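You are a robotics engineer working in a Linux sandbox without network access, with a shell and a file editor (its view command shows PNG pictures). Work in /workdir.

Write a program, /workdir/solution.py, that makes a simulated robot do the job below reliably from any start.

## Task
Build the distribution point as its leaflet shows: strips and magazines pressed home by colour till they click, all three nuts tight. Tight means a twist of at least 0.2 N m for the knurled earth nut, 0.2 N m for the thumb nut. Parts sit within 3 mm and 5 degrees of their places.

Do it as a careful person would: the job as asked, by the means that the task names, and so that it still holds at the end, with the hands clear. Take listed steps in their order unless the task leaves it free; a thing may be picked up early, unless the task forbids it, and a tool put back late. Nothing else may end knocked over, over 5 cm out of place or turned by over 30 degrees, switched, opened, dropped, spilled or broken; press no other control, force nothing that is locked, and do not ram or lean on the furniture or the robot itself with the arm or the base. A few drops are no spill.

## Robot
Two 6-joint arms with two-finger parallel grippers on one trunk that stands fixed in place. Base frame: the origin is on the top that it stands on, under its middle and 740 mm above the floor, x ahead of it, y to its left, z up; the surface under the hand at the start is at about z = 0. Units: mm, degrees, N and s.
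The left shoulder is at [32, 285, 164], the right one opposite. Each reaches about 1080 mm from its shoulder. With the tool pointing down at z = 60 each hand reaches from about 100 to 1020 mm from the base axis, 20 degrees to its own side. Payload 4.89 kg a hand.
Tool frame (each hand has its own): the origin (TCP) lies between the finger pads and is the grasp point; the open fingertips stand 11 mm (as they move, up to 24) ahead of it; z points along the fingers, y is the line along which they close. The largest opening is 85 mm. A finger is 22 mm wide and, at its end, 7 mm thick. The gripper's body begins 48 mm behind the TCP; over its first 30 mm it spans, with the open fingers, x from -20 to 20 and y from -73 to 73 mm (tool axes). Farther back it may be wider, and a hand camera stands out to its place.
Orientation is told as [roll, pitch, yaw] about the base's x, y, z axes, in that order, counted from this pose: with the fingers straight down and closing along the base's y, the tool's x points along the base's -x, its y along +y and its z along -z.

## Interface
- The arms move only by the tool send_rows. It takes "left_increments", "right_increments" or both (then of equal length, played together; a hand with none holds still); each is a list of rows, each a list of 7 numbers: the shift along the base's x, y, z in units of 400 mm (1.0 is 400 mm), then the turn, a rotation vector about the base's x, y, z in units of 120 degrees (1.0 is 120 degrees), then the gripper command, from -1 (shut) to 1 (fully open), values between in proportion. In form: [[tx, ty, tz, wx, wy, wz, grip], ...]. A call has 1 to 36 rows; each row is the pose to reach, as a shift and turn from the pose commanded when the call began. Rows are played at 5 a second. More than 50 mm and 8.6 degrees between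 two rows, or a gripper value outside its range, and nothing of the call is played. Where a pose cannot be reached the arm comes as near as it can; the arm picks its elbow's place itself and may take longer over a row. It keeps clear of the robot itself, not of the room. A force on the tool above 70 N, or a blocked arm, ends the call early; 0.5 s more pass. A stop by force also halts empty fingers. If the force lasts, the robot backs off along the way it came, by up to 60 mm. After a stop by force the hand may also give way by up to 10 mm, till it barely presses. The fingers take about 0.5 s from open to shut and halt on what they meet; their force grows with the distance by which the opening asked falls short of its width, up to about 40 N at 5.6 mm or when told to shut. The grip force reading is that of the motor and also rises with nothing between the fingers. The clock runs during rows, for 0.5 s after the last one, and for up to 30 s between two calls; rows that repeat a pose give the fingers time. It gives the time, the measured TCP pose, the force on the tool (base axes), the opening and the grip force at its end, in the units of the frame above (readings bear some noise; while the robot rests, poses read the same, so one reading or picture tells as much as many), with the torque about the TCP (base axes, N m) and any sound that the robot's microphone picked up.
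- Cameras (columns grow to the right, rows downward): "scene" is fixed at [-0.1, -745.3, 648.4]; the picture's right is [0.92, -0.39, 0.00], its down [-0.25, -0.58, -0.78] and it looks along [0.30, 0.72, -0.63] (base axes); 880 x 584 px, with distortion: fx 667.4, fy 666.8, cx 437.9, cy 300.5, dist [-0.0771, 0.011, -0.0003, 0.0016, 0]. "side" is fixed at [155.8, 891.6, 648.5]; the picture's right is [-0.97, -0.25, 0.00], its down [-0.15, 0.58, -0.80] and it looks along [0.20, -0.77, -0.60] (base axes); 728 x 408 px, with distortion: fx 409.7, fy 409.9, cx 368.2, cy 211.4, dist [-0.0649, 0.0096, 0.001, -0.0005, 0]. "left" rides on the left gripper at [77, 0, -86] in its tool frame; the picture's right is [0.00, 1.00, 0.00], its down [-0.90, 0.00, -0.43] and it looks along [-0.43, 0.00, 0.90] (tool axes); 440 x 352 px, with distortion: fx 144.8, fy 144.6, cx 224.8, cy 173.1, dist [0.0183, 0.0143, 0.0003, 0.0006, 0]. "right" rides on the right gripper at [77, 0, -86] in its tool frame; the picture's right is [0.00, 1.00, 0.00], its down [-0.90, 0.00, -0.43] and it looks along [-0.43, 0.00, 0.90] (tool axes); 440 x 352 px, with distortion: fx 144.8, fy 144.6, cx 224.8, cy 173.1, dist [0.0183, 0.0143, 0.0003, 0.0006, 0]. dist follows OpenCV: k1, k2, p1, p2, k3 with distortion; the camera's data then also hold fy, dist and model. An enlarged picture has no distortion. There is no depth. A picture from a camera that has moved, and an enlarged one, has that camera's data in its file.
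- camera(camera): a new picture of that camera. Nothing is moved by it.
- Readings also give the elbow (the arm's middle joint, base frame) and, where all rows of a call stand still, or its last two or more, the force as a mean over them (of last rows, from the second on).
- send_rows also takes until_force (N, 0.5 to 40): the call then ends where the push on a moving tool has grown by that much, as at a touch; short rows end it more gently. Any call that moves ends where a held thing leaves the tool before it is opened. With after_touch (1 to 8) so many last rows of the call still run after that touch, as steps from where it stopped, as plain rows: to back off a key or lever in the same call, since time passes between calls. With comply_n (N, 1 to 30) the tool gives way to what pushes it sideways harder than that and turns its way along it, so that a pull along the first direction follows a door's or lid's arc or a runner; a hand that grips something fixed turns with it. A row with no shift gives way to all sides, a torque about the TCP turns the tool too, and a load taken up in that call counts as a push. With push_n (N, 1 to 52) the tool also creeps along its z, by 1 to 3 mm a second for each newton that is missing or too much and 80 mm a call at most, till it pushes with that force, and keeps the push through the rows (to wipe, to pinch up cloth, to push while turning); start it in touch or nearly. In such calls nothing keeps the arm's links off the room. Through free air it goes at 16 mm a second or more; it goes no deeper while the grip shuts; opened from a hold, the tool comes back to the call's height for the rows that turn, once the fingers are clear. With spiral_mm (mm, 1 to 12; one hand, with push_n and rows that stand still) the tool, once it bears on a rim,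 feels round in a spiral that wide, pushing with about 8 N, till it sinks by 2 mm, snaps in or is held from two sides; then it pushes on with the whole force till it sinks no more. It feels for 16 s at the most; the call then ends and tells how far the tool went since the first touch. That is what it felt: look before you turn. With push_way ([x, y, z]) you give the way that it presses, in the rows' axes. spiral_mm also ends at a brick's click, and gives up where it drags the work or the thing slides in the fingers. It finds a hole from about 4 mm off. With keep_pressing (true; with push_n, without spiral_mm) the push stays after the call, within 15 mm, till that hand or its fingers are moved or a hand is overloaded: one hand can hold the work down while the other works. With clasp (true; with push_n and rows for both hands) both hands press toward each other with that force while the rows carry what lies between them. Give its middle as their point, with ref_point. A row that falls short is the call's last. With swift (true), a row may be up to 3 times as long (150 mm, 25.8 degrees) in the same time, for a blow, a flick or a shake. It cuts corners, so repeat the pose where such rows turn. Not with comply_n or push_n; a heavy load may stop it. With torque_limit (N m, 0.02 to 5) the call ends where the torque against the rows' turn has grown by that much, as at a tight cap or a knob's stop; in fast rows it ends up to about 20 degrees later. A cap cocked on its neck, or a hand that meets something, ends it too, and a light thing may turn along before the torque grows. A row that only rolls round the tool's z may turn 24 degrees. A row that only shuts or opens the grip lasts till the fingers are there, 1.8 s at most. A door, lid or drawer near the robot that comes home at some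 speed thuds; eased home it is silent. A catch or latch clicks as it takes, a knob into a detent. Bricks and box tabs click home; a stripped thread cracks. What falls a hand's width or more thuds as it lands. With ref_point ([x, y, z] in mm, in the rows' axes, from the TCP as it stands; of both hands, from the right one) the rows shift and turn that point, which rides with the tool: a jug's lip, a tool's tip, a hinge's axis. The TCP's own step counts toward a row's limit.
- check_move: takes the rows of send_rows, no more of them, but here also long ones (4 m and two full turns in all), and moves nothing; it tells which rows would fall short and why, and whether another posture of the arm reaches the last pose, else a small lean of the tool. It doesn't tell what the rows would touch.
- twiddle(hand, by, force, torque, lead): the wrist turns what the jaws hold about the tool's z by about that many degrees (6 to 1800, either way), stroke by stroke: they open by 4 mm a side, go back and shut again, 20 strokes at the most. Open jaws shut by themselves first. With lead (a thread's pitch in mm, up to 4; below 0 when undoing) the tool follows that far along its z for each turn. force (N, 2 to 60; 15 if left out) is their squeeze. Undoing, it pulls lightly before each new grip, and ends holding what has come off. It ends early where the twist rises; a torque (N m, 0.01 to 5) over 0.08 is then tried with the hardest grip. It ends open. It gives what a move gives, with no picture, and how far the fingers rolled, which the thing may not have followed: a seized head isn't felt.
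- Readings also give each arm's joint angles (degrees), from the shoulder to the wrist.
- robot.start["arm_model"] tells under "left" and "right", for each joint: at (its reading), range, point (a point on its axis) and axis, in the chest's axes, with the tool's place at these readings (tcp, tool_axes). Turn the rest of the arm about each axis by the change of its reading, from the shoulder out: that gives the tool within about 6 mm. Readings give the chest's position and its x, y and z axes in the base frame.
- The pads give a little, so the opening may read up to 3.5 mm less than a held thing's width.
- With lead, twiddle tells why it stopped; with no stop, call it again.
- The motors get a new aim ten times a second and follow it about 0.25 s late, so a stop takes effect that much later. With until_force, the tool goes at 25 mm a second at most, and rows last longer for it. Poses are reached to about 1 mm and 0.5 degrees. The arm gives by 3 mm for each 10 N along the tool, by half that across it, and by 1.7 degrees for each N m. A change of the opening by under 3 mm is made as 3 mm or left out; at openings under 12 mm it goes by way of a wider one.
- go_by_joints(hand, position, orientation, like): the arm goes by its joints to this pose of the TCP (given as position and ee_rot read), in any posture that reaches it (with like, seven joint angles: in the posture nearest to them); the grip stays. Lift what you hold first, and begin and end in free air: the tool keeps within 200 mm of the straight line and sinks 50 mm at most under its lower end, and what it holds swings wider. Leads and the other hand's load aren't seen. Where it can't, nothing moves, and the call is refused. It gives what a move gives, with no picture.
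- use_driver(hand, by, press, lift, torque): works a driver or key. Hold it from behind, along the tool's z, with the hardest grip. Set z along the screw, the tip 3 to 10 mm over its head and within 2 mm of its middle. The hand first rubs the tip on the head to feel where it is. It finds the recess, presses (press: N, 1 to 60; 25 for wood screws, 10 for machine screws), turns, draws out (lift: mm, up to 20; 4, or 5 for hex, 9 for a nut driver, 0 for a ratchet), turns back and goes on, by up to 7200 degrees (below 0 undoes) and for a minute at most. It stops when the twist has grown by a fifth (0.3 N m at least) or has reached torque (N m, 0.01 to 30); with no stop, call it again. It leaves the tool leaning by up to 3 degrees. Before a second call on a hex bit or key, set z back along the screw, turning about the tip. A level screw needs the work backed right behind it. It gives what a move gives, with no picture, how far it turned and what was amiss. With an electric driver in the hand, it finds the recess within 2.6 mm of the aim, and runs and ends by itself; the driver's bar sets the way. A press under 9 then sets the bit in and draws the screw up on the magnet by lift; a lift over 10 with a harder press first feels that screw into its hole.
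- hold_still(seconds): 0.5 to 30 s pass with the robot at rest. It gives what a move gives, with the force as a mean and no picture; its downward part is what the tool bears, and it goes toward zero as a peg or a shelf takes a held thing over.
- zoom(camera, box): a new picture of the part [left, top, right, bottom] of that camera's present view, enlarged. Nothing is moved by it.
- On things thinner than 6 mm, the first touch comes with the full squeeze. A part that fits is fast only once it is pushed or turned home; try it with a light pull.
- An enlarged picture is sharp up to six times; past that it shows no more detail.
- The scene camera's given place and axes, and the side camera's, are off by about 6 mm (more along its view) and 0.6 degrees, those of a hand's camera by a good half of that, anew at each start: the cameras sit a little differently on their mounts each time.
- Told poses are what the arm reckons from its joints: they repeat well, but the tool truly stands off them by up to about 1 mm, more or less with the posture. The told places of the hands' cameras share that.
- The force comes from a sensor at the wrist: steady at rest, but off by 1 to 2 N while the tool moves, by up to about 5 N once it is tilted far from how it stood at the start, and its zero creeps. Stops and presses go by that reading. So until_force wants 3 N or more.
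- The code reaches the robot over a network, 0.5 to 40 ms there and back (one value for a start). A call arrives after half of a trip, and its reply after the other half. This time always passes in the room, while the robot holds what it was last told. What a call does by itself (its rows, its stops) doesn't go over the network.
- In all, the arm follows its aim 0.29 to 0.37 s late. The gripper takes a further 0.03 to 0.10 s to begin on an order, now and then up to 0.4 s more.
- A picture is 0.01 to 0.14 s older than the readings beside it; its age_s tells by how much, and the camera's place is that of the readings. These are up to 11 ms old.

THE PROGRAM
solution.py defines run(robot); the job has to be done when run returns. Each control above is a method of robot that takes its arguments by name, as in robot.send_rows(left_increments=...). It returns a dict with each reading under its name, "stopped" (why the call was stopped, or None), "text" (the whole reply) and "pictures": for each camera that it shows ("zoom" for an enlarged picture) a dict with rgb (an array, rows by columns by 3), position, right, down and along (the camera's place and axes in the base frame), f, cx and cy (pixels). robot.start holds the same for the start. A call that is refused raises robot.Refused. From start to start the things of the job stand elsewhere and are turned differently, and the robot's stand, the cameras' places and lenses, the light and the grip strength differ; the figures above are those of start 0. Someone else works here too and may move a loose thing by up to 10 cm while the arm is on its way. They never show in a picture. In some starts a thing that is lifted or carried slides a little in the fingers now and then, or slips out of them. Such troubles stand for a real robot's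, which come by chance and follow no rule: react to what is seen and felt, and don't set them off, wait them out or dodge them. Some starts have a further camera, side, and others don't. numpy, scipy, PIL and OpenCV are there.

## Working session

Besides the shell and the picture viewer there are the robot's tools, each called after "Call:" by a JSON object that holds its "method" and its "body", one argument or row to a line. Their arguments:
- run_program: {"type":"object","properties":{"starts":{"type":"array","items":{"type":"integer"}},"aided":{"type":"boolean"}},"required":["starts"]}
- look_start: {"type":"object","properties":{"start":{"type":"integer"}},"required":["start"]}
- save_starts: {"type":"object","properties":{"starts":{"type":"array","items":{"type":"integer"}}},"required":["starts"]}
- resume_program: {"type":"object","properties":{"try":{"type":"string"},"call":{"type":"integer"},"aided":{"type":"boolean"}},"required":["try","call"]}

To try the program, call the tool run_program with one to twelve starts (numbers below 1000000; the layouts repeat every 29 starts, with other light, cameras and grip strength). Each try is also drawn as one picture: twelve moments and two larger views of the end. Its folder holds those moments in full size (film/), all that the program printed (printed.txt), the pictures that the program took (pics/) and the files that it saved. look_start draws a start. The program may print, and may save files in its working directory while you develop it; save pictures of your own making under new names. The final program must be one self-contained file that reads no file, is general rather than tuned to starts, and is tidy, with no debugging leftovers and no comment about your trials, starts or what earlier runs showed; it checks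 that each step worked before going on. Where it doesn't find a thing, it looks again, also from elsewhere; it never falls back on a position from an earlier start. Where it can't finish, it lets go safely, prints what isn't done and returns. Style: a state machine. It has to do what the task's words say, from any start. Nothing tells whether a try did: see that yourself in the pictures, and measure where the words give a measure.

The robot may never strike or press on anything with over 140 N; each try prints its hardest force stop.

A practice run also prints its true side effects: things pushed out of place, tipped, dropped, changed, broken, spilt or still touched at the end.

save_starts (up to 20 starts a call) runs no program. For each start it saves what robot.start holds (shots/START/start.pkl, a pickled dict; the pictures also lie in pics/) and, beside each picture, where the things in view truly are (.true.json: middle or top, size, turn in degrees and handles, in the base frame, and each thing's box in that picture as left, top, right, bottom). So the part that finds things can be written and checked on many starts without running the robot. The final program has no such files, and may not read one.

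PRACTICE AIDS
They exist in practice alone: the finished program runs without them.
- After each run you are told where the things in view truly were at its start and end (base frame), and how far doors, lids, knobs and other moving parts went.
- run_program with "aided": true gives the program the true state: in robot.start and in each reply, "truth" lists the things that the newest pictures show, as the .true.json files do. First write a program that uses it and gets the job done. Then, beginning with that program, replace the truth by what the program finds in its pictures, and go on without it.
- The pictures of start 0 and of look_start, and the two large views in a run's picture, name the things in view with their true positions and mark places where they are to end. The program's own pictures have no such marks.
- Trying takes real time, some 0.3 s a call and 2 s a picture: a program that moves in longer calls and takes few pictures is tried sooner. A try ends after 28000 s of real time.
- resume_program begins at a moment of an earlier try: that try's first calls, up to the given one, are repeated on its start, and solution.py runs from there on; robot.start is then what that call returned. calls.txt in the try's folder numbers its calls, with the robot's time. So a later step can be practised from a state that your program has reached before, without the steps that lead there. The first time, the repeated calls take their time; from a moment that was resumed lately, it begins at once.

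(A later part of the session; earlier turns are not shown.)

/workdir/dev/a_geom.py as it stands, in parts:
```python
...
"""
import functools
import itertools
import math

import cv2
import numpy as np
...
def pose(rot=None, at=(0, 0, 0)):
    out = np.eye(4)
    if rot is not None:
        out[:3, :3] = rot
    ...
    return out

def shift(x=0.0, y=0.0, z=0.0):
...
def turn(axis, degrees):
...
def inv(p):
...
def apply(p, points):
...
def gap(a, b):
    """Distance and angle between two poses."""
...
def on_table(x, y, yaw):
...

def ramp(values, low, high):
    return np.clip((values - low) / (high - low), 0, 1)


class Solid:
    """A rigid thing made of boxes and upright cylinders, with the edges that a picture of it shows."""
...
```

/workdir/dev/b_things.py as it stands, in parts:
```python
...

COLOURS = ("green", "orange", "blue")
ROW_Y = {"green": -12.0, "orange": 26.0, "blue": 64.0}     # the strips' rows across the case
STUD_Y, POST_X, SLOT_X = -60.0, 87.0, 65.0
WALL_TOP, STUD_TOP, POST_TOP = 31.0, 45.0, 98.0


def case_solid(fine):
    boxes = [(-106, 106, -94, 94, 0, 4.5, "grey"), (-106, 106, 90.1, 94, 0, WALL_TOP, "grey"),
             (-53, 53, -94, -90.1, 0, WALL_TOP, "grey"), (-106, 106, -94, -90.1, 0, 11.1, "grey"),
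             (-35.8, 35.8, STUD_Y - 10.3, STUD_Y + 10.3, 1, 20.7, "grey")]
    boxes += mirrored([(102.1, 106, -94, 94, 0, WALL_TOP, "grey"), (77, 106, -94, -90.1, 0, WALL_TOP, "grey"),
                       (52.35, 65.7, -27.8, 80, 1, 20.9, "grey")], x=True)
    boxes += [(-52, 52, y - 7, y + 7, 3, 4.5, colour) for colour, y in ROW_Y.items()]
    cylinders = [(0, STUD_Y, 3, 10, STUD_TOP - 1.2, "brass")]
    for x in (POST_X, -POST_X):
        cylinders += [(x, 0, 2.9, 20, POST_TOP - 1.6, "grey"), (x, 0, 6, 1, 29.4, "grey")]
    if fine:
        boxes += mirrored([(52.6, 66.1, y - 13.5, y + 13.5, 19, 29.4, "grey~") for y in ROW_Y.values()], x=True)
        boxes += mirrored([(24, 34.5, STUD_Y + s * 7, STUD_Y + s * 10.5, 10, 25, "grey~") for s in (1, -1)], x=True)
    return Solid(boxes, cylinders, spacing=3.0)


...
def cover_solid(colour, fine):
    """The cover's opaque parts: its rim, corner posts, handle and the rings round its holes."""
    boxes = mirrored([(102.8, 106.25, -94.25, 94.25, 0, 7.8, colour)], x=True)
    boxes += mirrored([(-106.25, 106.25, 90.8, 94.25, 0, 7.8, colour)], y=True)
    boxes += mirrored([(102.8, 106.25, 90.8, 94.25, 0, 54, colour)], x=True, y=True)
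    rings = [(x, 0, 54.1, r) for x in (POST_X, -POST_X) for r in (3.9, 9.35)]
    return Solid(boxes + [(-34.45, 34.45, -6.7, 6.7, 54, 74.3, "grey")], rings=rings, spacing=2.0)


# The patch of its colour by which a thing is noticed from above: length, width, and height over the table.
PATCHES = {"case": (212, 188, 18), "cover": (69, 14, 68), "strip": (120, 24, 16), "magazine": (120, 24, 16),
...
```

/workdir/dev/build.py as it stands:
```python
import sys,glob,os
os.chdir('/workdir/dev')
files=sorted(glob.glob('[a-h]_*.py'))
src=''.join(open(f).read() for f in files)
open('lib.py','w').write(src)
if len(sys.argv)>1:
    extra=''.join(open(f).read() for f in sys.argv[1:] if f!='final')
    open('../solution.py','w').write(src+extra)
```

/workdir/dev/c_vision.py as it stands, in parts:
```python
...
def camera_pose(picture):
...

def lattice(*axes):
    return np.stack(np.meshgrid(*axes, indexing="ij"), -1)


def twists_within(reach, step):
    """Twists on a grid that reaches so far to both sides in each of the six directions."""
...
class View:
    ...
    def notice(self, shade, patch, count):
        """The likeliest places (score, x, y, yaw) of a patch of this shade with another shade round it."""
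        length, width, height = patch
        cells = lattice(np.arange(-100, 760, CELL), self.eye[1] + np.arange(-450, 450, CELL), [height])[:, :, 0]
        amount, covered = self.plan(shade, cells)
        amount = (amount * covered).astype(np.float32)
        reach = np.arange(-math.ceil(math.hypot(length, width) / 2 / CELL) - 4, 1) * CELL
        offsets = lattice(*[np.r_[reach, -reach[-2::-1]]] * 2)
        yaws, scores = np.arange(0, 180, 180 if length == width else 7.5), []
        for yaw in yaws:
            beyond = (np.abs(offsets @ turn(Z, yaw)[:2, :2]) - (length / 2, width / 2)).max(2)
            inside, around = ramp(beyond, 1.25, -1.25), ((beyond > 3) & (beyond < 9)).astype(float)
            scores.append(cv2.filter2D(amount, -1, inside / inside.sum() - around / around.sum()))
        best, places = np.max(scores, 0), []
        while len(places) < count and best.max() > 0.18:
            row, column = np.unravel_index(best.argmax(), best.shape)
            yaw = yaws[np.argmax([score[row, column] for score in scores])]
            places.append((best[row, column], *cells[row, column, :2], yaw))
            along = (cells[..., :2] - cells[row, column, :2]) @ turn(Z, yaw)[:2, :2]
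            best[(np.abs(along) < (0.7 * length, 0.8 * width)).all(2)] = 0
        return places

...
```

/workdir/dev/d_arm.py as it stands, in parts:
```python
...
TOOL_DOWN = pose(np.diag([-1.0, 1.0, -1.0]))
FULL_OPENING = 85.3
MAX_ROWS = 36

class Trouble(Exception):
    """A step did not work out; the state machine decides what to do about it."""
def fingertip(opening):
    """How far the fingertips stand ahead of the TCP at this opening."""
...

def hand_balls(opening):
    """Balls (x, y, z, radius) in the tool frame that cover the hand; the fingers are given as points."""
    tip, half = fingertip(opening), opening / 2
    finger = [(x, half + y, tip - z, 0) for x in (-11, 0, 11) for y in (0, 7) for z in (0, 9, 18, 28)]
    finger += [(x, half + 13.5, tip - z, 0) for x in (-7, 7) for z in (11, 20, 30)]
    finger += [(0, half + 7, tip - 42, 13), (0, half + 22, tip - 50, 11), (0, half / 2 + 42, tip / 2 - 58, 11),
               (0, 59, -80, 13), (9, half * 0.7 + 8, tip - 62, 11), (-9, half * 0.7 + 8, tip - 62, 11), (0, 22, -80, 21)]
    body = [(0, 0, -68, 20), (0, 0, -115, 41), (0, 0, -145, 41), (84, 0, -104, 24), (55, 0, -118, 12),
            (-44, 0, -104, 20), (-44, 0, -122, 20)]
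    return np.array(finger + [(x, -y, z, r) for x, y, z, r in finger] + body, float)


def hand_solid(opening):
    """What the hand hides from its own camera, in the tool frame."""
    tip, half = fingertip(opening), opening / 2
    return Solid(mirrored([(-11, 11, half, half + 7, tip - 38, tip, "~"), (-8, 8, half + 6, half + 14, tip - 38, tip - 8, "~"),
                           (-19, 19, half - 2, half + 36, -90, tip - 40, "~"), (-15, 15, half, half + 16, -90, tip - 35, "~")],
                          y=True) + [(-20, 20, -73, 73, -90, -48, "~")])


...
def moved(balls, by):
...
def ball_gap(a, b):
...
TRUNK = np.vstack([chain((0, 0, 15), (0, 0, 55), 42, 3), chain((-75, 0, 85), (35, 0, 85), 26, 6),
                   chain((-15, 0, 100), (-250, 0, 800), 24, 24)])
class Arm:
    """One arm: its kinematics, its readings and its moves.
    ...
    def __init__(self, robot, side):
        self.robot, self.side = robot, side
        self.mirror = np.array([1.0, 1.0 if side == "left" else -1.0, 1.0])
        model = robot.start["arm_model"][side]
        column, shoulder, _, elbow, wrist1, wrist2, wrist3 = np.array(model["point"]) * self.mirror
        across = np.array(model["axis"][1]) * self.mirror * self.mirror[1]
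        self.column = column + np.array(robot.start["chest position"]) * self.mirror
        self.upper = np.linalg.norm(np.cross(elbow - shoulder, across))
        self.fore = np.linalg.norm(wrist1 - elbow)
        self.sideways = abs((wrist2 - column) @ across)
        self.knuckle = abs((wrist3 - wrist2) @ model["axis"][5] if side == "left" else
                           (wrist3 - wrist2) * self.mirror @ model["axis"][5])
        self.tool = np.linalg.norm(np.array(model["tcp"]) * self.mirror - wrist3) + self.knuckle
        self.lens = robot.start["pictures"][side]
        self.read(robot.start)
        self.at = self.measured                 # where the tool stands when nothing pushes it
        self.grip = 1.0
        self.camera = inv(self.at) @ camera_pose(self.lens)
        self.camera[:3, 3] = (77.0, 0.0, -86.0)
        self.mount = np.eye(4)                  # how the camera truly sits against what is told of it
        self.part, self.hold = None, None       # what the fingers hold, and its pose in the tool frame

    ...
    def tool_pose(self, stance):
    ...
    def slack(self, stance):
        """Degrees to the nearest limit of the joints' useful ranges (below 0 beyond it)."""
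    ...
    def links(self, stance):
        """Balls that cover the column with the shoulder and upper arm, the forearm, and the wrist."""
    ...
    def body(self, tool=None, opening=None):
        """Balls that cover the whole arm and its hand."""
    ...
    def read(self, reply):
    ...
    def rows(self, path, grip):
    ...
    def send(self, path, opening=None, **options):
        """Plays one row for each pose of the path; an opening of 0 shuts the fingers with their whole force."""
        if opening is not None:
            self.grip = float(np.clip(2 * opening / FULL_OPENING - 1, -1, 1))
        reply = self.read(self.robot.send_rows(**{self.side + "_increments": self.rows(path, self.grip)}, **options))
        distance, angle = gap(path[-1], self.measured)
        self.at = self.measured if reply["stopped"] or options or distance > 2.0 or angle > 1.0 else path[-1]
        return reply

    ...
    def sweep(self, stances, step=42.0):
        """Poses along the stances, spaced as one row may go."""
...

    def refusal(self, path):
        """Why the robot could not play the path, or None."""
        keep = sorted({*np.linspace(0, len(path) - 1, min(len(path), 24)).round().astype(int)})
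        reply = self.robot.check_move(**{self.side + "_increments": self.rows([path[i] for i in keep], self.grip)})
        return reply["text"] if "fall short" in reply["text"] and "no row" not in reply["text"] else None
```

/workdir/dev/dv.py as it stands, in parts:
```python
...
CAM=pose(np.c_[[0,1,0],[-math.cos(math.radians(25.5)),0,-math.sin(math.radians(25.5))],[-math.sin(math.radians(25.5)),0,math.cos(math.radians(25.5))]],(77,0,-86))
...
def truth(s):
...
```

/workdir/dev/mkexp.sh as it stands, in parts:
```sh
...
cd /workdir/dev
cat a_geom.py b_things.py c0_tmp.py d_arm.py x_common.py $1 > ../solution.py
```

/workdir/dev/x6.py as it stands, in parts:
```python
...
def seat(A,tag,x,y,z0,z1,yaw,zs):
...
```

View /workdir/pics/m.png

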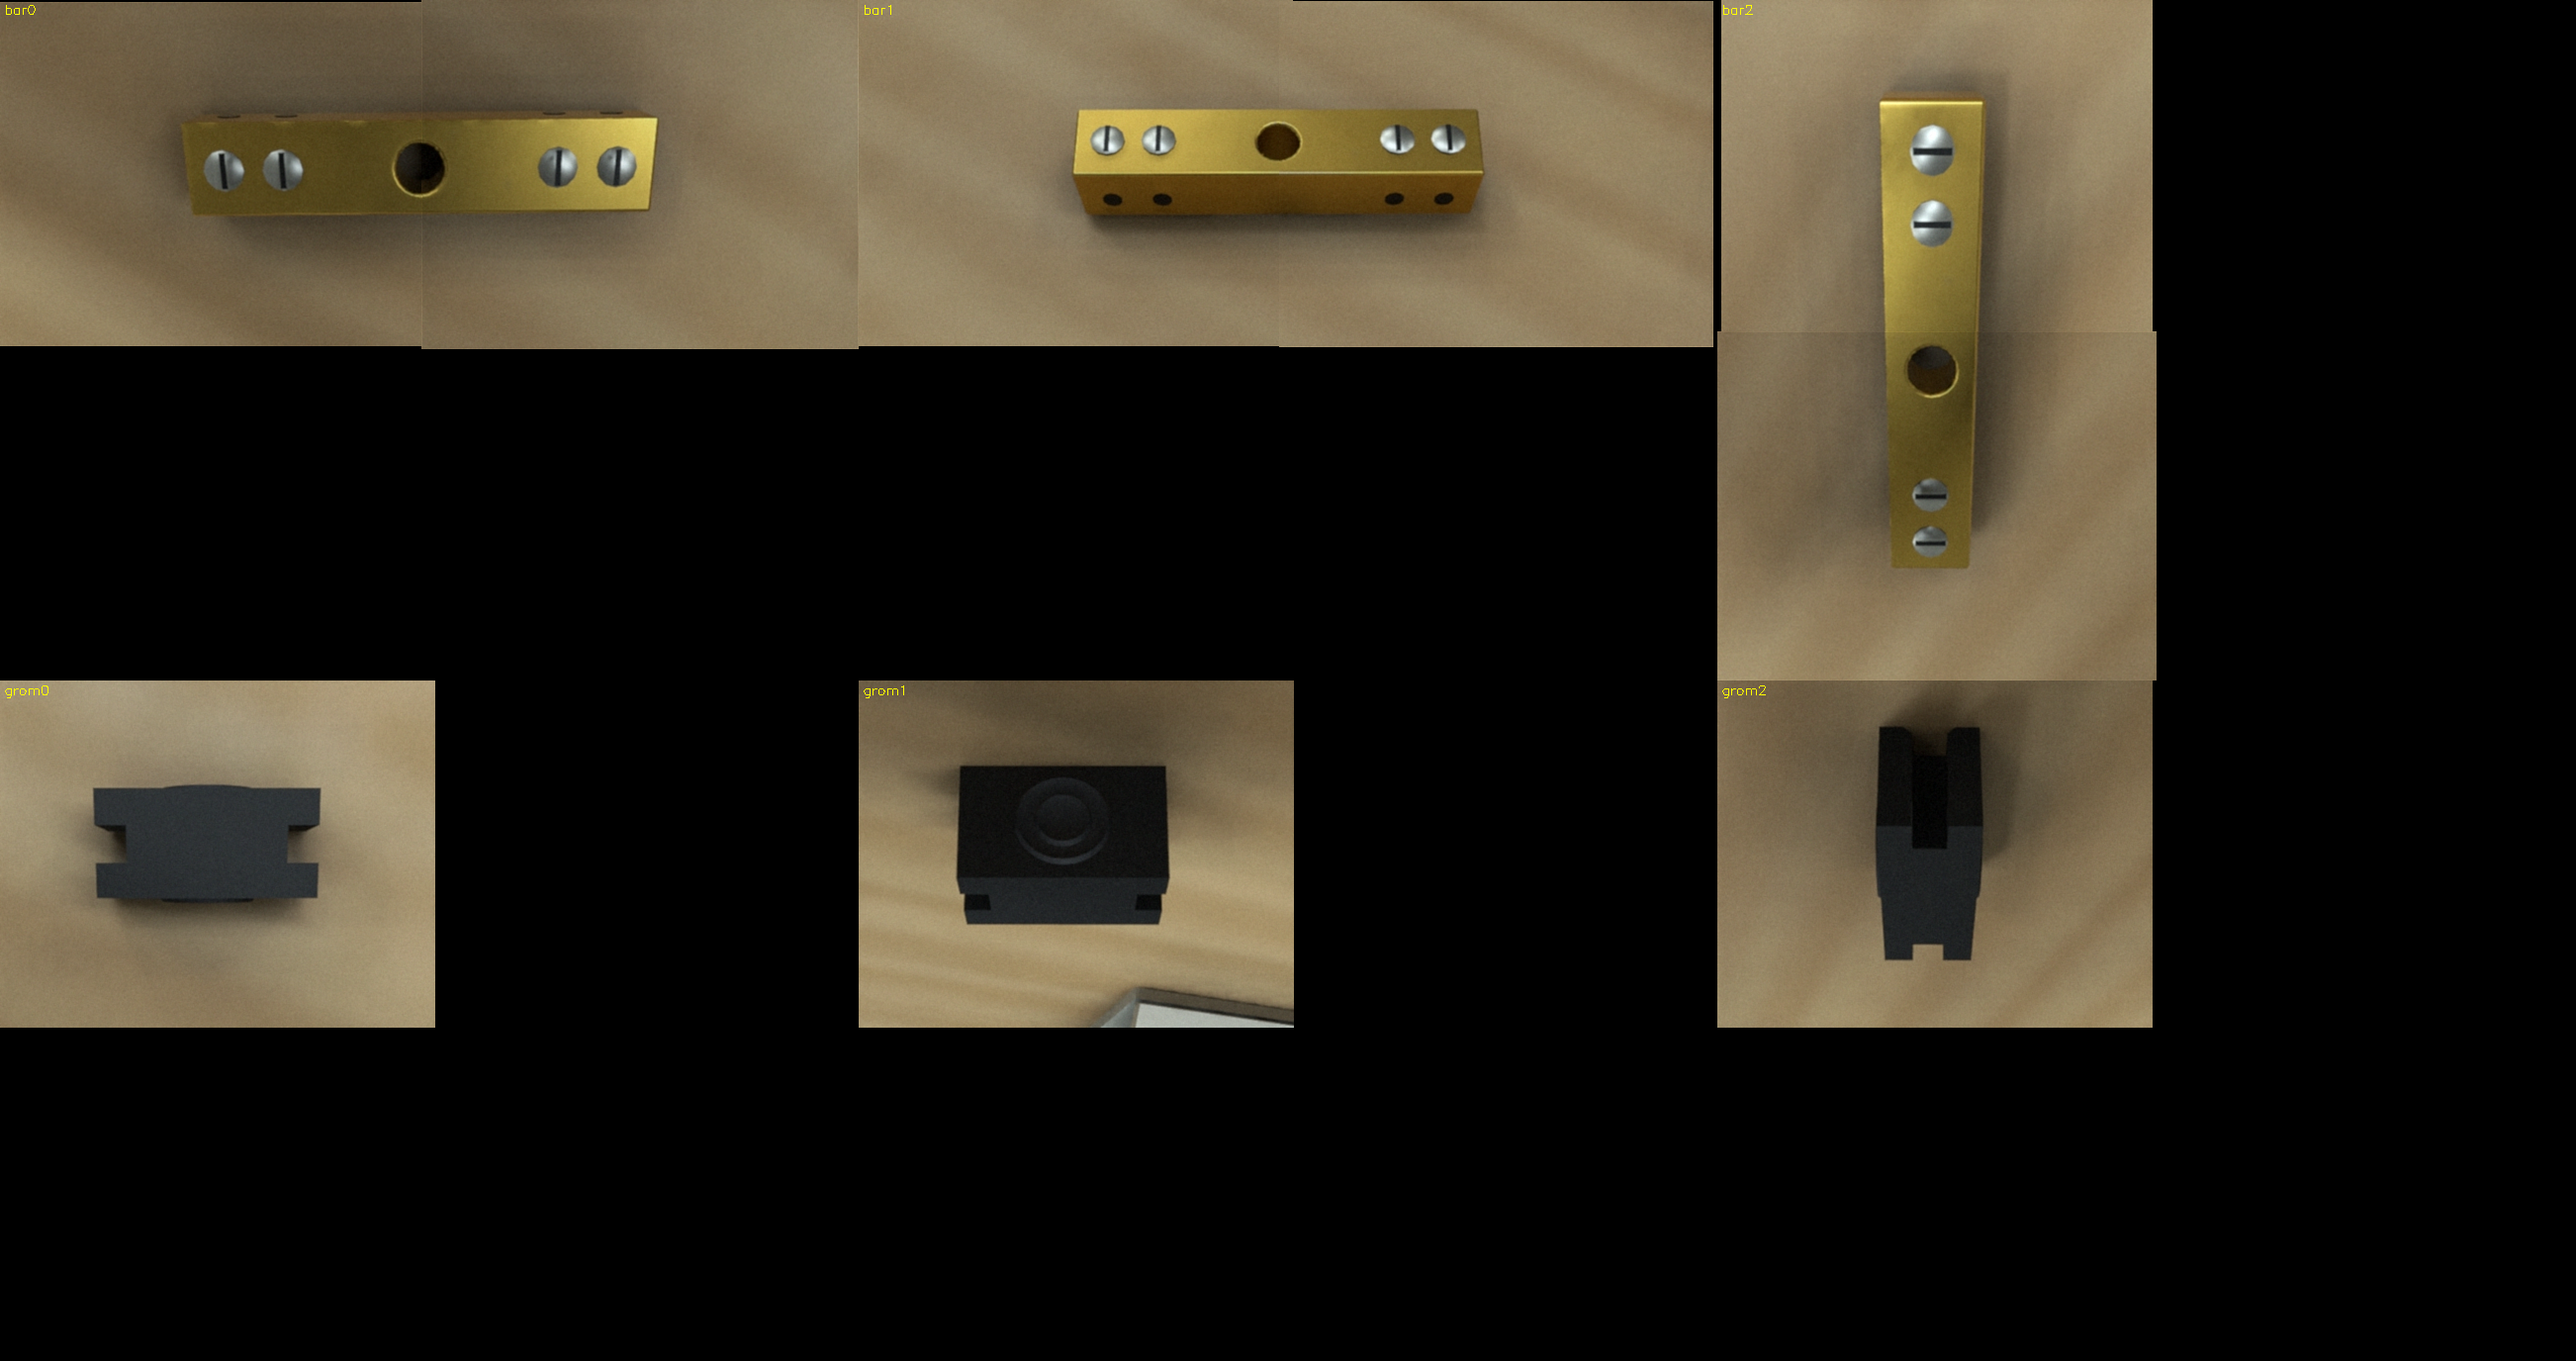

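```bash
cd /workdir/dev
python3 - <<'EOF'
s=open('b_things.py').read()
i=s.index('# The patch of its colour')
s=s[:i]+'''@dataclasses.dataclass(frozen=True)
class Kind:
    """What all things of one kind have in common."""
    name: str
    solid: typing.Callable      # makes its shape from a colour, in fine or in coarse detail
    patch: tuple                # by which it is noticed from above: length, width, height, and breadth of its border
    rests: tuple = ((0, 0, 1),)     # its own axes that may point up as it lies on the table
    width: float = 0.0          # between the fingers, as it stands upright
    tips: float = 3.0           # how far over its underside the fingertips stay
    entry: float = 0.0          # how far over its seat it first meets the case
    push: float = 10.0          # the force that takes it home
    snaps: bool = False


SIDES = ((0, 0, 1), (0, 1, 0), (0, -1, 0))
CASE = Kind("case", case_solid, (212, 188, 10, 9))
COVER = Kind("cover", cover_solid, CASE.patch, width=14, tips=59, entry=14)
BAR = Kind("bar", bar_solid, (72, 15, 8, 8), width=14, tips=2, entry=23)
NUT = Kind("nut", nut_solid, (24, 24, 9, 12), width=26, tips=4, entry=11, push=6)
GROMMET = Kind("grommet", grommet_solid, (32, 17, 11, 9), width=15, entry=20, push=18)
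STRIP = Kind("strip", strip_solid, (120, 24, 16, 12), SIDES, width=20, entry=9, push=32, snaps=True)
MAGAZINE = Kind("magazine", magazine_solid, STRIP.patch, SIDES, width=22, tips=6, entry=11, push=32, snaps=True)


class Thing:
    """A thing of the job: its shape, its seat in the case, and where it is believed to be."""

    def __init__(self, name, kind, colour, seat=(0, 0, 0)):
        self.name, self.kind, self.colour, self.seat = name, kind, colour, shift(*seat)
        self.solid, self.sketch = kind.solid(colour, True), kind.solid(colour, False)
        self.halo = "black" if kind is COVER else colour        # the shade that should not go on round it
        low, high = self.solid.bounds
        self.size, self.middle = high - low, (low + high) / 2
        top = COVER_TOP if kind is COVER else high[2]
        self.block = self.solid if kind is CASE else Solid([(low[0], high[0], low[1], high[1], 0, top, "~")] + (
            [(*self.solid.bounds_of(-1).T.ravel(), "~")] if kind is COVER else []))
        hull = lattice(*[np.linspace(a, b, 2 + int((b - a) / 30)) for a, b in zip(low, (*high[:2], top))]).reshape(-1, 3)
        self.hull = np.c_[hull, np.zeros(len(hull))]
        self.pose = None        # in the base frame, while it lies loose
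        self.seated = False     # it sits at its seat, or (a nut) on its thread
        self.done = False

    def resting(self, up):
        """Its pose with the given axis of its own upward and its middle over the origin of the table."""
        up = np.asarray(up, float)
        along = Z if up[0] else X
        lying = pose(np.array([along, np.cross(up, along), up]))
        return shift(z=abs(up @ self.size) / 2) @ lying @ pose(at=-self.middle)

    def width(self, up):
        """The opening of fingers that hold it from the side of that axis."""
        return self.kind.width if up[2] else self.size[2]

    def grip(self, up, yaw=0.0, along=0.0, lean=0.0):
        """The tool's pose in the thing's frame for a grip from the side of that axis."""
        tips = (self.kind.tips if up[2] > 0 else 3.0) + 11 * abs(math.sin(math.radians(lean)))
        tool = shift(along, 0, tips) @ turn(Z, yaw) @ turn(Y, lean) @ TOOL_DOWN @ shift(z=-fingertip(self.width(up)))
        return inv(self.resting(up)) @ tool


def nearest_axis(direction):
    return np.sign(direction) * (np.arange(3) == np.abs(direction).argmax())


def make_parts():
    """The parts in the leaflet's order."""
    parts = [Thing("earth bar", BAR, "brass", (0, STUD_Y, 22)), Thing("earth nut", NUT, "brass", (0, STUD_Y, 34))]
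    ends = (("first", 1), ("second", -1))
    parts += [Thing(f"{name} grommet", GROMMET, "black", (end * SLOT_X, -92, 12)) for name, end in ends]
    parts += [Thing(f"{colour} {kind.name}", kind, colour, (0, y, z))
              for kind, z in ((STRIP, 22), (MAGAZINE, 43)) for colour, y in ROW_Y.items()]
    parts += [Thing("cover", COVER, "grey", (0, 0, 32))]
    return parts + [Thing(f"{name} thumb nut", NUT, "black", (end * POST_X, 0, 32 + COVER_TOP)) for name, end in ends]
'''
s=s.replace('COLOURS = ("green", "orange", "blue")\n','')
s=s.replace('WALL_TOP, STUD_TOP, POST_TOP = 31.0, 45.0, 98.0','WALL_TOP, STUD_TOP, POST_TOP, COVER_TOP = 31.0, 45.0, 98.0, 56.0')
s=s.replace('def case_solid(fine):','def case_solid(colour, fine):').replace('''boxes += [(-52, 52, y - 7, y + 7, 3, 4.5, colour) for colour, y in ROW_Y.items()]''','''boxes += [(-52, 52, y - 7, y + 7, 3, 4.5, stripe) for stripe, y in ROW_Y.items()]''')
s=s.replace('''        self.block = self.solid if kind is CASE else Solid([(low[0], high[0], low[1], high[1], 0, top, "~")] + (
            [(*self.solid.bounds_of(-1).T.ravel(), "~")] if kind is COVER else []))
''','''        blocks = [(low[0], high[0], low[1], high[1], 0, top, "~")] + [(*HANDLE, "~")] * (kind is COVER)
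        self.block = self.solid if kind is CASE else Solid(blocks)
''')
s=s.replace('(-34.45, 34.45, -6.7, 6.7, 54, 74.3, "grey")','(*HANDLE, colour)').replace('\n\n\ndef case_solid','\nHANDLE = (-34.45, 34.45, -6.7, 6.7, 54, 74.3)\n\n\ndef case_solid')
open('b_things.py','w').write(s)

s=open('a_geom.py').read()
s=s.replace("import functools\n","import dataclasses\nimport functools\n").replace("import math\n","import math\nimport typing\n")
s=s.replace('''def ramp(''','''def lattice(*axes):
    return np.stack(np.meshgrid(*axes, indexing="ij"), -1)


def ramp(''')
open('a_geom.py','w').write(s)

s=open('c_vision.py').read()
s=s.replace('''def lattice(*axes):
    return np.stack(np.meshgrid(*axes, indexing="ij"), -1)


''','')
s=s.replace("length, width, height = patch","length, width, height, border = patch")
s=s.replace("inside, around = ramp(beyond, 1.25, -1.25), ((beyond > 3) & (beyond < 9)).astype(float)","inside, around = ramp(beyond, 1.25, -1.25) * (beyond >= -border), 1.0 * ((beyond > 3) & (beyond < 9))")
open('c_vision.py','w').write(s)

s=open('d_arm.py').read()
s=s.replace('''FULL_OPENING = 85.3
''','''CAMERA = shift(77, 0, -86) @ turn(Y, -25.5) @ turn(Z, 90)       # a hand camera in its tool's frame, as it is told
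FULL_OPENING = 85.3
''')
s=s.replace('''def hand_balls(opening):''','''@functools.lru_cache
def hand_balls(opening):''').replace('''def hand_solid(opening):''','''@functools.lru_cache
def hand_solid(opening):''')
s=s.replace('''        self.camera = inv(self.at) @ camera_pose(self.lens)
        self.camera[:3, 3] = (77.0, 0.0, -86.0)
        self.mount = np.eye(4)                  # how the camera truly sits against what is told of it
''','''        self.mount, self.calibrated = np.eye(4), False      # how the camera truly sits against what is told of it
''')
s=s.replace('''        self.at = self.measured if reply["stopped"] or options or distance > 2.0 or angle > 1.0 else path[-1]''','''        arrived = not reply["stopped"] and "push_n" not in options and distance < 2.0 and angle < 1.0
        self.at = path[-1] if arrived else self.measured''')
i=s.index('    def refusal')
s=s[:i]+'''    def can_play(self, path):
        """Whether the robot finds all of the path within its reach and clear of itself."""
        keep = np.unique(np.linspace(0, len(path) - 1, min(len(path), 18)).round().astype(int))
        reply = self.robot.check_move(**{self.side + "_increments": self.rows([path[i] for i in keep], self.grip)})
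        return "would fall short" not in reply["text"]

    def feel(self, way, force, step=3.0):
        """Shifts the tool by that way until it meets the force; tells whether it did."""
        count = min(MAX_ROWS - 1, math.ceil(np.linalg.norm(way) / step))
        path = [pose(at=np.multiply(way, k / count)) @ self.at for k in range(1, count + 1)]
        stopped = self.send(path + path[-1:], until_force=force)["stopped"]
        if stopped and "force" not in stopped:
            raise Trouble(f"the {self.side} arm was stopped: {stopped}")
        return bool(stopped)
'''
open('d_arm.py','w').write(s)
EOF
cat > e_room.py <<'EOF'


# -------------------------------------------------------------------------------------------------- room

TABLE_X, TABLE_Y = np.arange(-100, 760, 5.0), np.arange(-1400, 1000, 5.0)
BACK_LEAN = math.radians(25)    # leaflets that stand at the back lean away at least this far
BACK_TOP = 270.0
AMPLE = 12.0                    # so much room to spare is as good as any
HOVER = 70.0                    # how far before a grip the hand stops to look
HAND_GAP = 46.0                 # between two hands along a part that both hold
PARKS = [np.array([azimuth, 330.0, 520.0, 90.0, 90.0, 0.0]) for azimuth in (35, 5, 80, 130)]


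class Room:
    """What is known of the table and the things on it, and how the arms can move among them."""

    def __init__(self, robot):
        self.arms = Arm(robot, "right"), Arm(robot, "left")
        self.case, self.parts = Thing("case", CASE, "grey"), make_parts()
        self.things = [self.case, *self.parts]
        self.cells = lattice(TABLE_X, TABLE_Y, [0.0])[:, :, 0]
        self.bare = np.zeros(self.cells.shape[:2], np.uint8)    # the table is known to be clear of anything else
        self.foot = np.full(len(TABLE_Y), 450.0)                # where that ends at the back, for each y
        self.wall = TABLE_X[-1]

    def other(self, arm):
        return self.arms[arm is self.arms[0]]

    def placed(self):
        """The things that lie on the table or sit in the case, with their poses."""
        if self.case.pose is not None:
            yield from ((part, self.case.pose @ part.seat) for part in self.parts if part.seated)
        yield from ((thing, thing.pose) for thing in self.things if thing.pose is not None)

    def footprint(self, thing, at, margin):
        """A map of the table's cells that lie within the margin of the thing."""
        corners = (apply(at, thing.solid.corners)[:, 1::-1] - (TABLE_Y[0], TABLE_X[0])) / 5
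        hull = cv2.convexHull(corners.round().astype(np.int32))
        cells = cv2.fillConvexPoly(np.zeros_like(self.bare), hull, 1)
        return cv2.polylines(cells, [hull], True, 1, 1 + round(margin / 2.5))

    def note_bare(self, cells):
        self.bare |= cells
        blocked = cv2.dilate(self.bare, np.ones((24, 1)), anchor=(0, 0)) == 0
        blocked[TABLE_X < 450], blocked[-1] = False, True
        self.foot = TABLE_X[blocked.argmax(0)]
        self.wall = max(self.foot.max(), 700.0)

    # room to spare

    def from_back(self, balls):
        """How far the balls are from the wall and from what stands before it."""
        x, y, z, radius = balls[balls[:, 0] + balls[:, 3] > self.foot.min() - 40].T[:, :, None]
        ahead = np.maximum((self.foot[::2] - x) * math.cos(BACK_LEAN) + z * math.sin(BACK_LEAN), z - BACK_TOP)
        distance = np.minimum(np.hypot(np.maximum(ahead, 0), np.maximum(np.abs(y - TABLE_Y[::2]) - 5, 0)), self.wall - x)
        return (distance - radius).min(initial=99.0)

    def from_things(self, balls, but):
        nearest = 99.0
        balls = balls[balls[:, 2] - balls[:, 3] < 150]
        for thing, at in self.placed():
            if thing is not but and len(balls):
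                local = apply(inv(at), balls[:, :3])
                near = (np.abs(local - thing.middle) - thing.size / 2).max(1) - balls[:, 3] < 30
                if near.any():
                    nearest = min(nearest, (thing.block.distance(local[near]) - balls[near, 3]).min())
        return nearest

    def spare(self, arm, tool, opening, part=None, hold=None, other=None, careful=False):
        """The room to spare at a pose, up to AMPLE; below 0 the arm cannot be there.

        The part rides in the hand if its hold is given, and other holds the balls of the other arm.
        A careful move may bring the fingers close to things and the part into touch with them.
        """
        stance = arm.stance(tool)
        if arm.slack(stance) < 0:
            return arm.slack(stance) - 50
        inner, fore, wrist = arm.links(stance)
        hand = moved(hand_balls(round(opening)), tool)
        load = moved(part.hull, tool @ hold) if hold is not None else hand[:0]
        outer = np.vstack([hand, load, wrist])
        low = np.vstack([hand, wrist]) if careful else outer
        things = min(self.from_things(low, part), 99 if careful else (low[:, 2] - low[:, 3]).min())
        gaps = [AMPLE, 2 * arm.slack(stance), 4 * (things - 0.5) if careful else things - 8,
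                self.from_back(np.vstack([outer, fore])) - 6, ball_gap(np.vstack([outer, fore]), TRUNK) - 12,
                ball_gap(outer, inner) - 10, ball_gap(np.vstack([hand[hand[:, 3] > 0], load]), fore) - 10]
        if other is not None:
            gaps.append(ball_gap(np.vstack([outer, fore, inner]), other) - 25)
        return min(gaps)

    def best_park(self, arm, tools):
        """Where the other arm can wait while this one goes to those poses, and the room between them."""
        other = self.other(arm)
        balls = np.vstack([arm.body(tool, 50) for tool in tools])
        parks = sorted(PARKS, key=lambda park: gap(other.tool_pose(park), other.at)[0] > 20)
        rooms = [min(AMPLE, ball_gap(balls, other.body(other.tool_pose(park), 50)) - 30) for park in parks]
        return other.tool_pose(parks[np.argmax(rooms)]), max(rooms)

    def spare_for(self, arm, poses, part):
        """The least room for a careful step through (tool, opening, hold) poses, with the other arm parked."""
        least = AMPLE
        for tool, opening, hold in poses:
            least = min(least, self.spare(arm, tool, opening, part, hold, careful=True))
            if least < 0:
                return least
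        return min(least, self.best_park(arm, [poses[0][0], poses[-1][0]])[1])

    # routes

    @staticmethod
    def routes(start, end):
        """Lists of stances that lead from one stance to another, the plainer ones first."""
        yield [start, end]
        for height in (250, 330, 430, 560):
            first, last = (np.r_[s[:2], max(s[2], height), s[3:]] for s in (start, end))
            yield [start, first, last, end]
            for reach in (330, 240, 450):
                near, far = (np.r_[s[0], reach, s[2:]] for s in (first, last))
                yield [start, first, (near + far) / 2, last, end]
                yield [start, first, near, far, last, end]
                yield [start, near, far, last, end]
                yield [start, first, near, far, end]
        dice = np.random.default_rng(0)
        for _ in range(150):
            first, last = (s + dice.normal(0, (15, 110, 0, 10, 10, 25)) + (0, 0, dice.uniform(0, 250), 0, 0, 0)
                           for s in (start, end))
            yield [start, first, last, end]

    def travel(self, arm, goal, opening=None):
        """Takes the tool to the goal through free air, with the other arm where it stands."""
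        other = self.other(arm)
        other_balls = np.vstack([other.body()] + [moved(other.part.hull, other.at @ other.hold)] if other.part else [other.body()])
        width = max(arm.opening, opening or 0)

        def spare(tool):
            return self.spare(arm, tool, width, arm.part, arm.hold, other_balls)

        least = min(0.0, spare(arm.at), spare(goal)) - 1
        refusals = 0
        for stances in self.routes(arm.stance(arm.at), arm.stance(goal)):
            if any(spare(arm.tool_pose(stance)) < least for stance in stances[1:-1]):
                continue
            path = [arm.tool_pose(stance) for stance in arm.sweep(stances)]
            if all(spare(tool) >= least for tool in path[::-1]):
                if arm.can_play(path):
                    return arm.follow(path, opening)
                refusals += 1
                if refusals == 6:
                    break
        raise Trouble(f"no free way was found for the {arm.side} arm")

    def make_way(self, arm, tools):
        """Parks the other arm clear of these poses."""
        other, park = self.other(arm), self.best_park(arm, tools)[0]
        if gap(other.at, park)[0] > 20:
            self.travel(other, park)

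    # grips

    def seat_options(self, arm, part, hold):
        """(merit, yaw) for the ways round in which the arm can fit the part with this hold, the best first."""
        options = []
        for yaw in range(0, 360, 30 if part.kind is NUT else 180):
            tool = self.case.pose @ part.seat @ turn(Z, yaw) @ inv(hold)
            poses = [(shift(z=over_posts(part)) @ tool, part.kind.width, hold), (tool, part.kind.width + 5, hold)]
            if part.kind is NUT:
                poses += [(tool @ turn(Z, roll), 38, None) for roll in (130, 100, 70, 35, -20)]
            rolls = [arm.stance(p[0])[5] for p in poses]
            room = self.spare_for(arm, poses, part) if np.ptp(rolls) < 180 else -1
            if room >= 0:
                options.append((room - abs(rolls[0] - arm.stance(arm.at)[5]) / 90, yaw))
        return sorted(options, reverse=True)

    def pick_options(self, part, busy):
        """(merit, arm, grip, opening) for ways to pick the part up, the best first; busy is the arm that last worked."""
        up = nearest_axis(part.pose[2, :3])
        upright = up[2] > 0
        if part.kind is NUT:
            ways = [(yaw, 0, 0) for yaw in range(0, 360, 30)]
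        else:
            alongs = (38, -38) if not upright else (0, 12, -12) if part.kind.snaps else (0,)
            ways = list(itertools.product((0, 180), alongs, (0, 15, -15, 30, -30) if part.kind is not COVER else (0,)))
        trials = [(abs(lean) / 3 + upright * abs(along) / 3 + (extra < 16) * 3 + (arm is not busy), arm, yaw, along, lean, extra)
                  for arm in self.arms for yaw, along, lean in ways for extra in (16, 9)]
        options = []
        for cost, arm, yaw, along, lean, extra in sorted(trials, key=lambda trial: trial[0]):
            if len(options) >= 3 and options[0][0] > AMPLE - cost - 1:
                break
            grip, width = part.grip(up, yaw, along, lean), part.width(up)
            tool, back = part.pose @ grip, shift(z=-HOVER / 2)
            poses = [(tool, width + extra, None), (tool @ back, width + extra, None),
                     (shift(z=lift_of(part)) @ tool, width, inv(grip)), (tool @ back @ back, width + extra, None)]
            room = self.spare_for(arm, poses, part)
            if room >= 0:
                if upright and not self.seat_options(arm, part, inv(grip)):
                    cost += 30
                cost += abs(arm.stance(tool)[5] - arm.stance(arm.at)[5]) / 120 + arm.stance(tool)[1] / 300
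                options = sorted(options + [(room - cost, arm, grip, width + extra)], key=lambda option: -option[0])
        return options

    def meetings(self, giver):
        """(merit, giver's tool, taker's grip) for ways to pass the giver's part on upright, the best first."""
        taker, part, hold = self.other(giver), giver.part, giver.hold
        held_at = inv(hold)[0, 3]
        along = held_at - math.copysign(HAND_GAP, held_at)
        top, side = Z, nearest_axis(-hold[2, :3])
        across = -giver.mirror[1] * Y
        options = []
        for yaw, tilt, swing, x, y, z in itertools.product((0, 180), (45, 30, 60), (0, 25, -25), (330, 260), (0, -120, 120), (250, 330)):
            cost = abs(tilt - 45) / 10 + abs(swing) / 15 + (x != 330) + abs(y) / 100 + (z != 250)
            options.append((cost, yaw, tilt, swing, x, y, z))
        found = []
        for cost, yaw, tilt, swing, x, y, z in sorted(options):
            sine, cosine = math.sin(math.radians(tilt)), math.cos(math.radians(tilt))
            new_side, new_top = Z * cosine - across * sine, Z * sine + across * cosine
            turned = np.c_[new_side, new_top, np.cross(new_side, new_top)] @ np.array([side, top, np.cross(side, top)])
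            at = on_table(x, y, swing) @ pose(turned, z * Z)
            given, grip = at @ inv(hold), part.grip(Z, yaw, along)
            taken, back = at @ grip, shift(z=-HOVER)
            apart = ball_gap(giver.body(given, 48), taker.body(taken, 40))
            room = min(self.spare(giver, given, 48, part, hold), self.spare(giver, given @ back, 48), 4 * apart,
                       self.spare(taker, taken, 40, part, inv(grip)), self.spare(taker, taken @ back, 40))
            if room >= 0:
                cost += abs(taker.stance(taken)[5]) / 120 + 5 * (not self.seat_options(taker, part, inv(grip)))
                found.append((room - cost, given, grip))
            if len(found) == 6:
                break
        return sorted(found, key=lambda option: -option[0])

    def free_spot(self, arm):
        """A pose of the tool in which it sets its part down with room round it."""
        part, hold = arm.part, arm.hold
        up = nearest_axis(-hold[2, :3])
        taken = np.bitwise_or.reduce([self.footprint(thing, at, 10) for thing, at in self.placed()])
        free = self.bare & ~taken & (self.cells[..., 0] > 120) & (self.cells[..., 0] < self.foot - 30)
        spots = self.cells[::6, ::6][free[::6, ::6] > 0]
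        middle = (320, self.case.pose[1, 3] / 2, 0)
        for x, y, _ in sorted(spots, key=lambda spot: np.linalg.norm(spot - middle)):
            for yaw in (0, 180, 90, 270):
                at = on_table(x, y, yaw) @ part.resting(up)
                if free[self.footprint(part, at, 20) > 0].all():
                    poses = [(shift(z=z) @ at @ inv(hold), part.width(up) + 16, hold) for z in (0, lift_of(part))]
                    if self.spare_for(arm, poses, part) > AMPLE / 2:
                        return at @ inv(hold)
        raise Trouble(f"no free spot was found for the {part.name}")


def lift_of(part):
    """How far a part is raised straight up before it is carried."""
    return 25.0 if part.kind is COVER else HOVER


def over_posts(part):
    """How far over its seat a part hangs clear of everything in the case."""
    return POST_TOP + 22 - part.seat[2, 3]
EOF
python3 build.py && cat > q1.py <<'EOF'
from dv import *
NAMES={'distribution case':'case','cable grommet':'grommet','earth bar':'bar','case cover':'cover','terminal strip':'strip','arrester magazine':'magazine','knurled earth nut':'earth nut','thumb nut':'thumb nut'}
class Fake:
    def __init__(s,st): s.start=st; s.rows=0
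def fake_room(s,rng):
    R=Room(Fake(pickle.load(open(f'/workdir/shots/{s}/start.pkl','rb'))))
    for a in R.arms:
        a.can_play=lambda path:True
        def follow(path,opening=None,a=a):
            a.at=path[-1]; a.robot.rows+=len(path)+3.5
            if opening is not None: a.opening=opening
        a.follow=follow
    tr=truth(s); rng.shuffle(tr); bare=np.ones_like(R.bare); leaf=[t for t in tr if 'leaflet' in t['name']]
    if not any('distribution' in t['name'] for t in leaf): leaf.append({'centre':[630,[t for t in tr if t['name']=='distribution case'][0]['centre'][1]],'size':[420,193]})
    bare[R.cells[...,0]>min(t['centre'][0] for t in leaf)+120]=0
    for t in leaf: bare[(R.cells[...,0]>t['centre'][0]-100)&(abs(R.cells[...,1]-t['centre'][1])<t['size'][0]/2+5)]=0
    R.note_bare(bare)
    for t in tr:
        k=NAMES.get(t['name'])
        th=next((x for x in R.things if k and x.name.endswith(k) and x.pose is None),None)
        if th: th.pose=on_table(*t['centre'][:2],t['yaw'])@th.resting(Z if t['tilt']<45 else Y*rng.choice([1,-1]))
    return R
if __name__=='__main__':
  for s in map(int,sys.argv[2:]):
    t0=time.time(); R=fake_room(s,np.random.default_rng(int(sys.argv[1])+s)); busy=R.arms[0]; log=[]
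    for a in R.arms: a.at=shift(z=450-a.at[2,3])@a.at
    try:
        R.travel(R.arms[1],R.arms[1].tool_pose(PARKS[0]))
        for p in R.parts:
          if p.pose is None: log.append(p.name+' unseen'); continue
          for again in range(3):
            O=R.pick_options(p,busy)
            if not O: log.append(f'{p.name} NOPICK {p.pose[:2,3]}'); p.pose=None; break
            m,a,g,op=O[0]; T=p.pose@g; busy=a
            R.make_way(a,[T,T@shift(z=-HOVER)]); R.travel(a,T@shift(z=-HOVER),op)
            up=nearest_axis(p.pose[2,:3]); a.part,a.hold,a.opening=p,inv(g),p.width(up); p.pose=None; a.at=shift(z=lift_of(p))@T
            note=f'{a.side[0]}{m:.0f}'
            if up[2]<=0:
                Mt=R.meetings(a)
                if not Mt: log.append(p.name+' NOMEET'); a.part=a.hold=None; break
                m,given,g=Mt[0]; b=R.other(a); R.make_way(a,[given]); R.travel(a,given); T=given@a.hold@g
                R.travel(b,T@shift(z=-HOVER),40); b.at=T; b.part,b.hold,b.opening=p,inv(g),p.kind.width; a.part=a.hold=None; a.opening=48; a.at=given@shift(z=-HOVER)
                a=busy=b; note+=f'>{m:.0f}'
            S=R.seat_options(a,p,a.hold)
            if S:
                T=R.case.pose@p.seat@turn(Z,S[0][1])@inv(a.hold); H=shift(z=over_posts(p))@T
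                R.make_way(a,[T,H]); R.travel(a,H); p.seated=True; a.part=a.hold=None; log.append(note+f'/{S[0][0]:.0f}'); break
            T=R.free_spot(a); H=shift(z=lift_of(p))@T; R.make_way(a,[T,H]); R.travel(a,H); p.pose=T@a.hold; a.part=a.hold=None; log.append(note+' DOWN')
    except Trouble as e: log.append(f'TROUBLE {p.name} {e}')
    print(s,'cpu',round(time.time()-t0),'s',round(R.arms[0].robot.rows/5),' '.join(log),flush=True)
EOF
python3 - <<'EOF'
import sys; sys.path.insert(0,'/workdir/dev')
from q1 import *
import dv,lib
print(abs(lib.CAMERA-CAM).max())
R=fake_room(0,np.random.default_rng(0)); r,l=R.arms; print(r.tool,r.knuckle,r.sideways,r.upper,r.fore)
for z in (150,114.6,100):
    T=shift(201.9,-258.8,z)@turn(Z,9)@TOOL_DOWN; inner,fore,wrist=r.links(r.stance(T)); print(z,ball_gap(moved(hand_balls(40),T),inner),ball_gap(wrist,inner))
print(ball_gap(l.body(shift(228,-193,168)@turn(Z,7.3)@TOOL_DOWN,40),r.body(shift(400,-600,300)@TOOL_DOWN,40)))
EOF
export OMP_NUM_THREADS=1 OPENBLAS_NUM_THREADS=1; (python3 q1.py 0 $(seq 0 14) & python3 q1.py 0 $(seq 15 28); wait)
```

```text
6.123233995736766e-17
242.19854518648407 100.09851000000002 133.99865 425.0266678898219 392.0233794048513
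150 38.75053335388232 110.11319984807338
114.6 15.972048138929694 80.98509865865378
100 8.883941679982414 69.1976544757056
23.306122515041437
15 cpu 13 s 121 r10/11 r10/12 first grommet NOPICK [ 176. -356.] second grommet NOPICK [ 506. -138.] r10>12/11 l9>11/5 r11/6 r11/12 r-19 DOWN r-19 DOWN r-19 DOWN r11>12/11 l9/11 l10/12 l10/12
0 cpu 13 s 139 r11/11 r10/12 r10/11 r10/12 r11>11/11 l10/6 l10/6 l9>11/11 l-22 DOWN l-20 DOWN l-20 DOWN r10/11 r5/11 l9/12 l10/12
1 cpu 11 s 130 r11/11 r10/12 r9/11 r5/12 l9>12/11 r10/6 r11/6 r11>12/11 l-21 DOWN l-20 DOWN l-20 DOWN r10/12 l5/11 l10/12 l10/12
16 cpu 18 s 252 r-21 DOWN l4/11 r-20 DOWN r-19 DOWN r-19 DOWN r-20 DOWN r-19 DOWN r-19 DOWN r-20 DOWN l4/-0 r9>12/11 r2/5 r11>7 DOWN r9/6 r10/5 r-20 DOWN r-20 DOWN r-20 DOWN r10>7 DOWN r9/12 r-20 DOWN r-19 DOWN r-19 DOWN r11/11 r11/12
2 cpu 10 s 124 r11/11 r11/12 r10/12 r7/12 r11/12 r11>12/5 l10/6 r9/12 l8>7 DOWN r-19 DOWN r-19 DOWN l8/11 l9/11 l9/12 l10/12
17 cpu 10 s 152 r10/11 r10/12 r11/12 r9/11 r10/11 r10>11/6 r9>11/6 r10/11 r9>7 DOWN l-20 DOWN l-20 DOWN l9>12/12 l10/12 l10/12 l11/12
3 cpu 11 s 169 l-8/11 l10/11 l4/11 l10/12 l10/12 l10>12/5 r10>11/5 l9>11/11 r10>6 DOWN l-19 DOWN l-19 DOWN l9/11 l10/12 l9/12 l10/12
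18 cpu 11 s 160 l9/12 r10/12 r9/11 l8/11 l1/12 r10>12/5 l9/6 l8/11 r-25 DOWN r-19 DOWN r-19 DOWN r1>12/11 l10/11 r9/12 r10/12
4 cpu 12 s 153 l8/11 l10/12 r9/11 r11/12 r11>11/11 l10>11/5 r10/6 r10>12/11 r-20 DOWN r-19 DOWN r-19 DOWN l8/11 l11/11 l10/12 l9/12
19 cpu 11 s 157 earth bar NOPICK [ 582. -487.] r11/4 r1/3 r9/5 r10/10 l8/6 l3>12/5 r11/12 r11>7 DOWN l-20 DOWN l-20 DOWN r4>12/11 l11/12 r10/12 r11/12
5 cpu 11 s 138 r10/11 r10/10 r10/11 r11/12 r10>12/11 l10/6 l10/6 l9>11/11 l-22 DOWN l-20 DOWN l-20 DOWN r10/11 l4/11 l10/12 l11/12
6 cpu 9 s 102 earth bar NOPICK [ 75. -71.] r10/12 r10/12 r10/12 r11/12 r11/6 l9/6 l9/11 r5>7 DOWN l-19 DOWN l-19 DOWN l9/11 l11/11 l11/12 l10/12
20 cpu 19 s 186 r-20 DOWN l8/-0 r-29 DOWN r-19 DOWN r-19 DOWN r-19 DOWN r-20 DOWN r-20 DOWN l8/12 r5/1 r-3>12/6 r10/6 r5/7 r-19 DOWN r-20 DOWN r-20 DOWN r10>12/12 r9/12 r10/11 r11/12
7 cpu 12 s 150 l8/11 l10/12 l10/11 l11/12 l10>12/11 r10>11/5 r10>12/5 l9>12/11 l-22 DOWN l-20 DOWN l-20 DOWN r10/12 TROUBLE cover no free way was found for the right arm
21 cpu 13 s 162 l-6/11 l10/11 r10/11 l9/11 l10/12 l10>12/5 r10>12/5 r10/11 r-19 DOWN r-19 DOWN r-19 DOWN l8>11/11 l10/12 l10/12 l10/12
8 cpu 12 s 133 r10/11 r10/12 r10/11 r4/11 r11/11 r10>11/5 l10/5 l9/12 l8>6 DOWN r-20 DOWN r-20 DOWN r11>12/11 r8/12 r10/12 r10/12
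22 cpu 12 s 124 l8/11 l10/12 r9/11 r10/12 r11>12/11 l9/6 l10/6 l5/11 l-21 DOWN l-20 DOWN l-20 DOWN r5>12/11 l10/11 l10/12 l10/12
9 cpu 10 s 135 r10/11 r10/12 r10/11 r10/11 r11/12 r10>12/5 l10/6 r10/12 l8>7 DOWN r-19 DOWN r-19 DOWN l8/11 l11/12 l10/12 l10/12
23 cpu 11 s 141 r11/11 r10/12 r9/11 l9/11 l10/12 l9/6 r9/6 r10>11/11 l9>7 DOWN r-19 DOWN r-19 DOWN l8/11 l9/11 l10/12 l9/12
10 cpu 13 s 107 r11/11 r10/11 r10/12 r10/12 r10/11 r10/5 r10/6 l8>12/11 r-25 DOWN r-19 DOWN r-19 DOWN r11/11 l10/12 l11/12 l10/12
24 cpu 11 s 121 r10/12 r11/12 r10/12 r11/12 r10/12 r11/6 r10>12/5 l9/11 l8>7 DOWN r-19 DOWN r-19 DOWN r11/12 l10/11 l10/12 l9/12
11 cpu 10 s 188 r11/11 r10/12 l3/11 r9/11 l8/12 r10>11/5 l10>12/5 r5>12/11 l9>6 DOWN r-20 DOWN r-20 DOWN r1/12 r9/11 r10/12 r10/12
25 cpu 11 s 130 r10/11 r10/12 r1/12 l9/12 r10>12/11 l10/6 l10>12/5 r11/12 l-22 DOWN l-19 DOWN l-19 DOWN l9/11 r8/11 r10/12 r10/12
12 cpu 12 s 149 l8/11 l10/12 r9/12 r10/11 r10>12/11 l-0/6 l10/6 l9/11 r6>7 DOWN l-20 DOWN l-20 DOWN r10>12/11 l10/11 l10/12 l10/12
26 cpu 11 s 118 r-11/10 r10/12 r11/12 r10/12 r11>12/12 l9/5 l9/5 l9>12/12 r-19 DOWN r-20 DOWN r-20 DOWN l8/12 l10/10 l10/12 l10/12
13 cpu 12 s 156 r10/11 r10/12 r7/11 r10/11 r11>12/11 l10/6 l10>12/5 r9>12/11 l-21 DOWN l-20 DOWN l-20 DOWN l9>12/11 l10/12 l10/12 l11/12
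27 cpu 10 s 149 l8/11 l10/12 l8/12 r9/11 r11/12 r10/6 r11>12/5 l9/11 l9>6 DOWN r-20 DOWN r-20 DOWN l8/11 l11/12 l11/12 l11/12
14 cpu 11 s 170 r10/11 r10/12 l8/12 r5/12 l9>11/12 r11/6 l8/5 r9>11/12 r-25 DOWN r-20 DOWN r-20 DOWN l7/12 l11/11 l10/11 r9/12
28 cpu 10 s 156 r10/11 r10/12 r11/12 r10/11 r10/11 r10/5 l9>12/6 r8/11 l3>7 DOWN r-19 DOWN r-19 DOWN l8>11/12 l10/11 l10/12 l10/12
```

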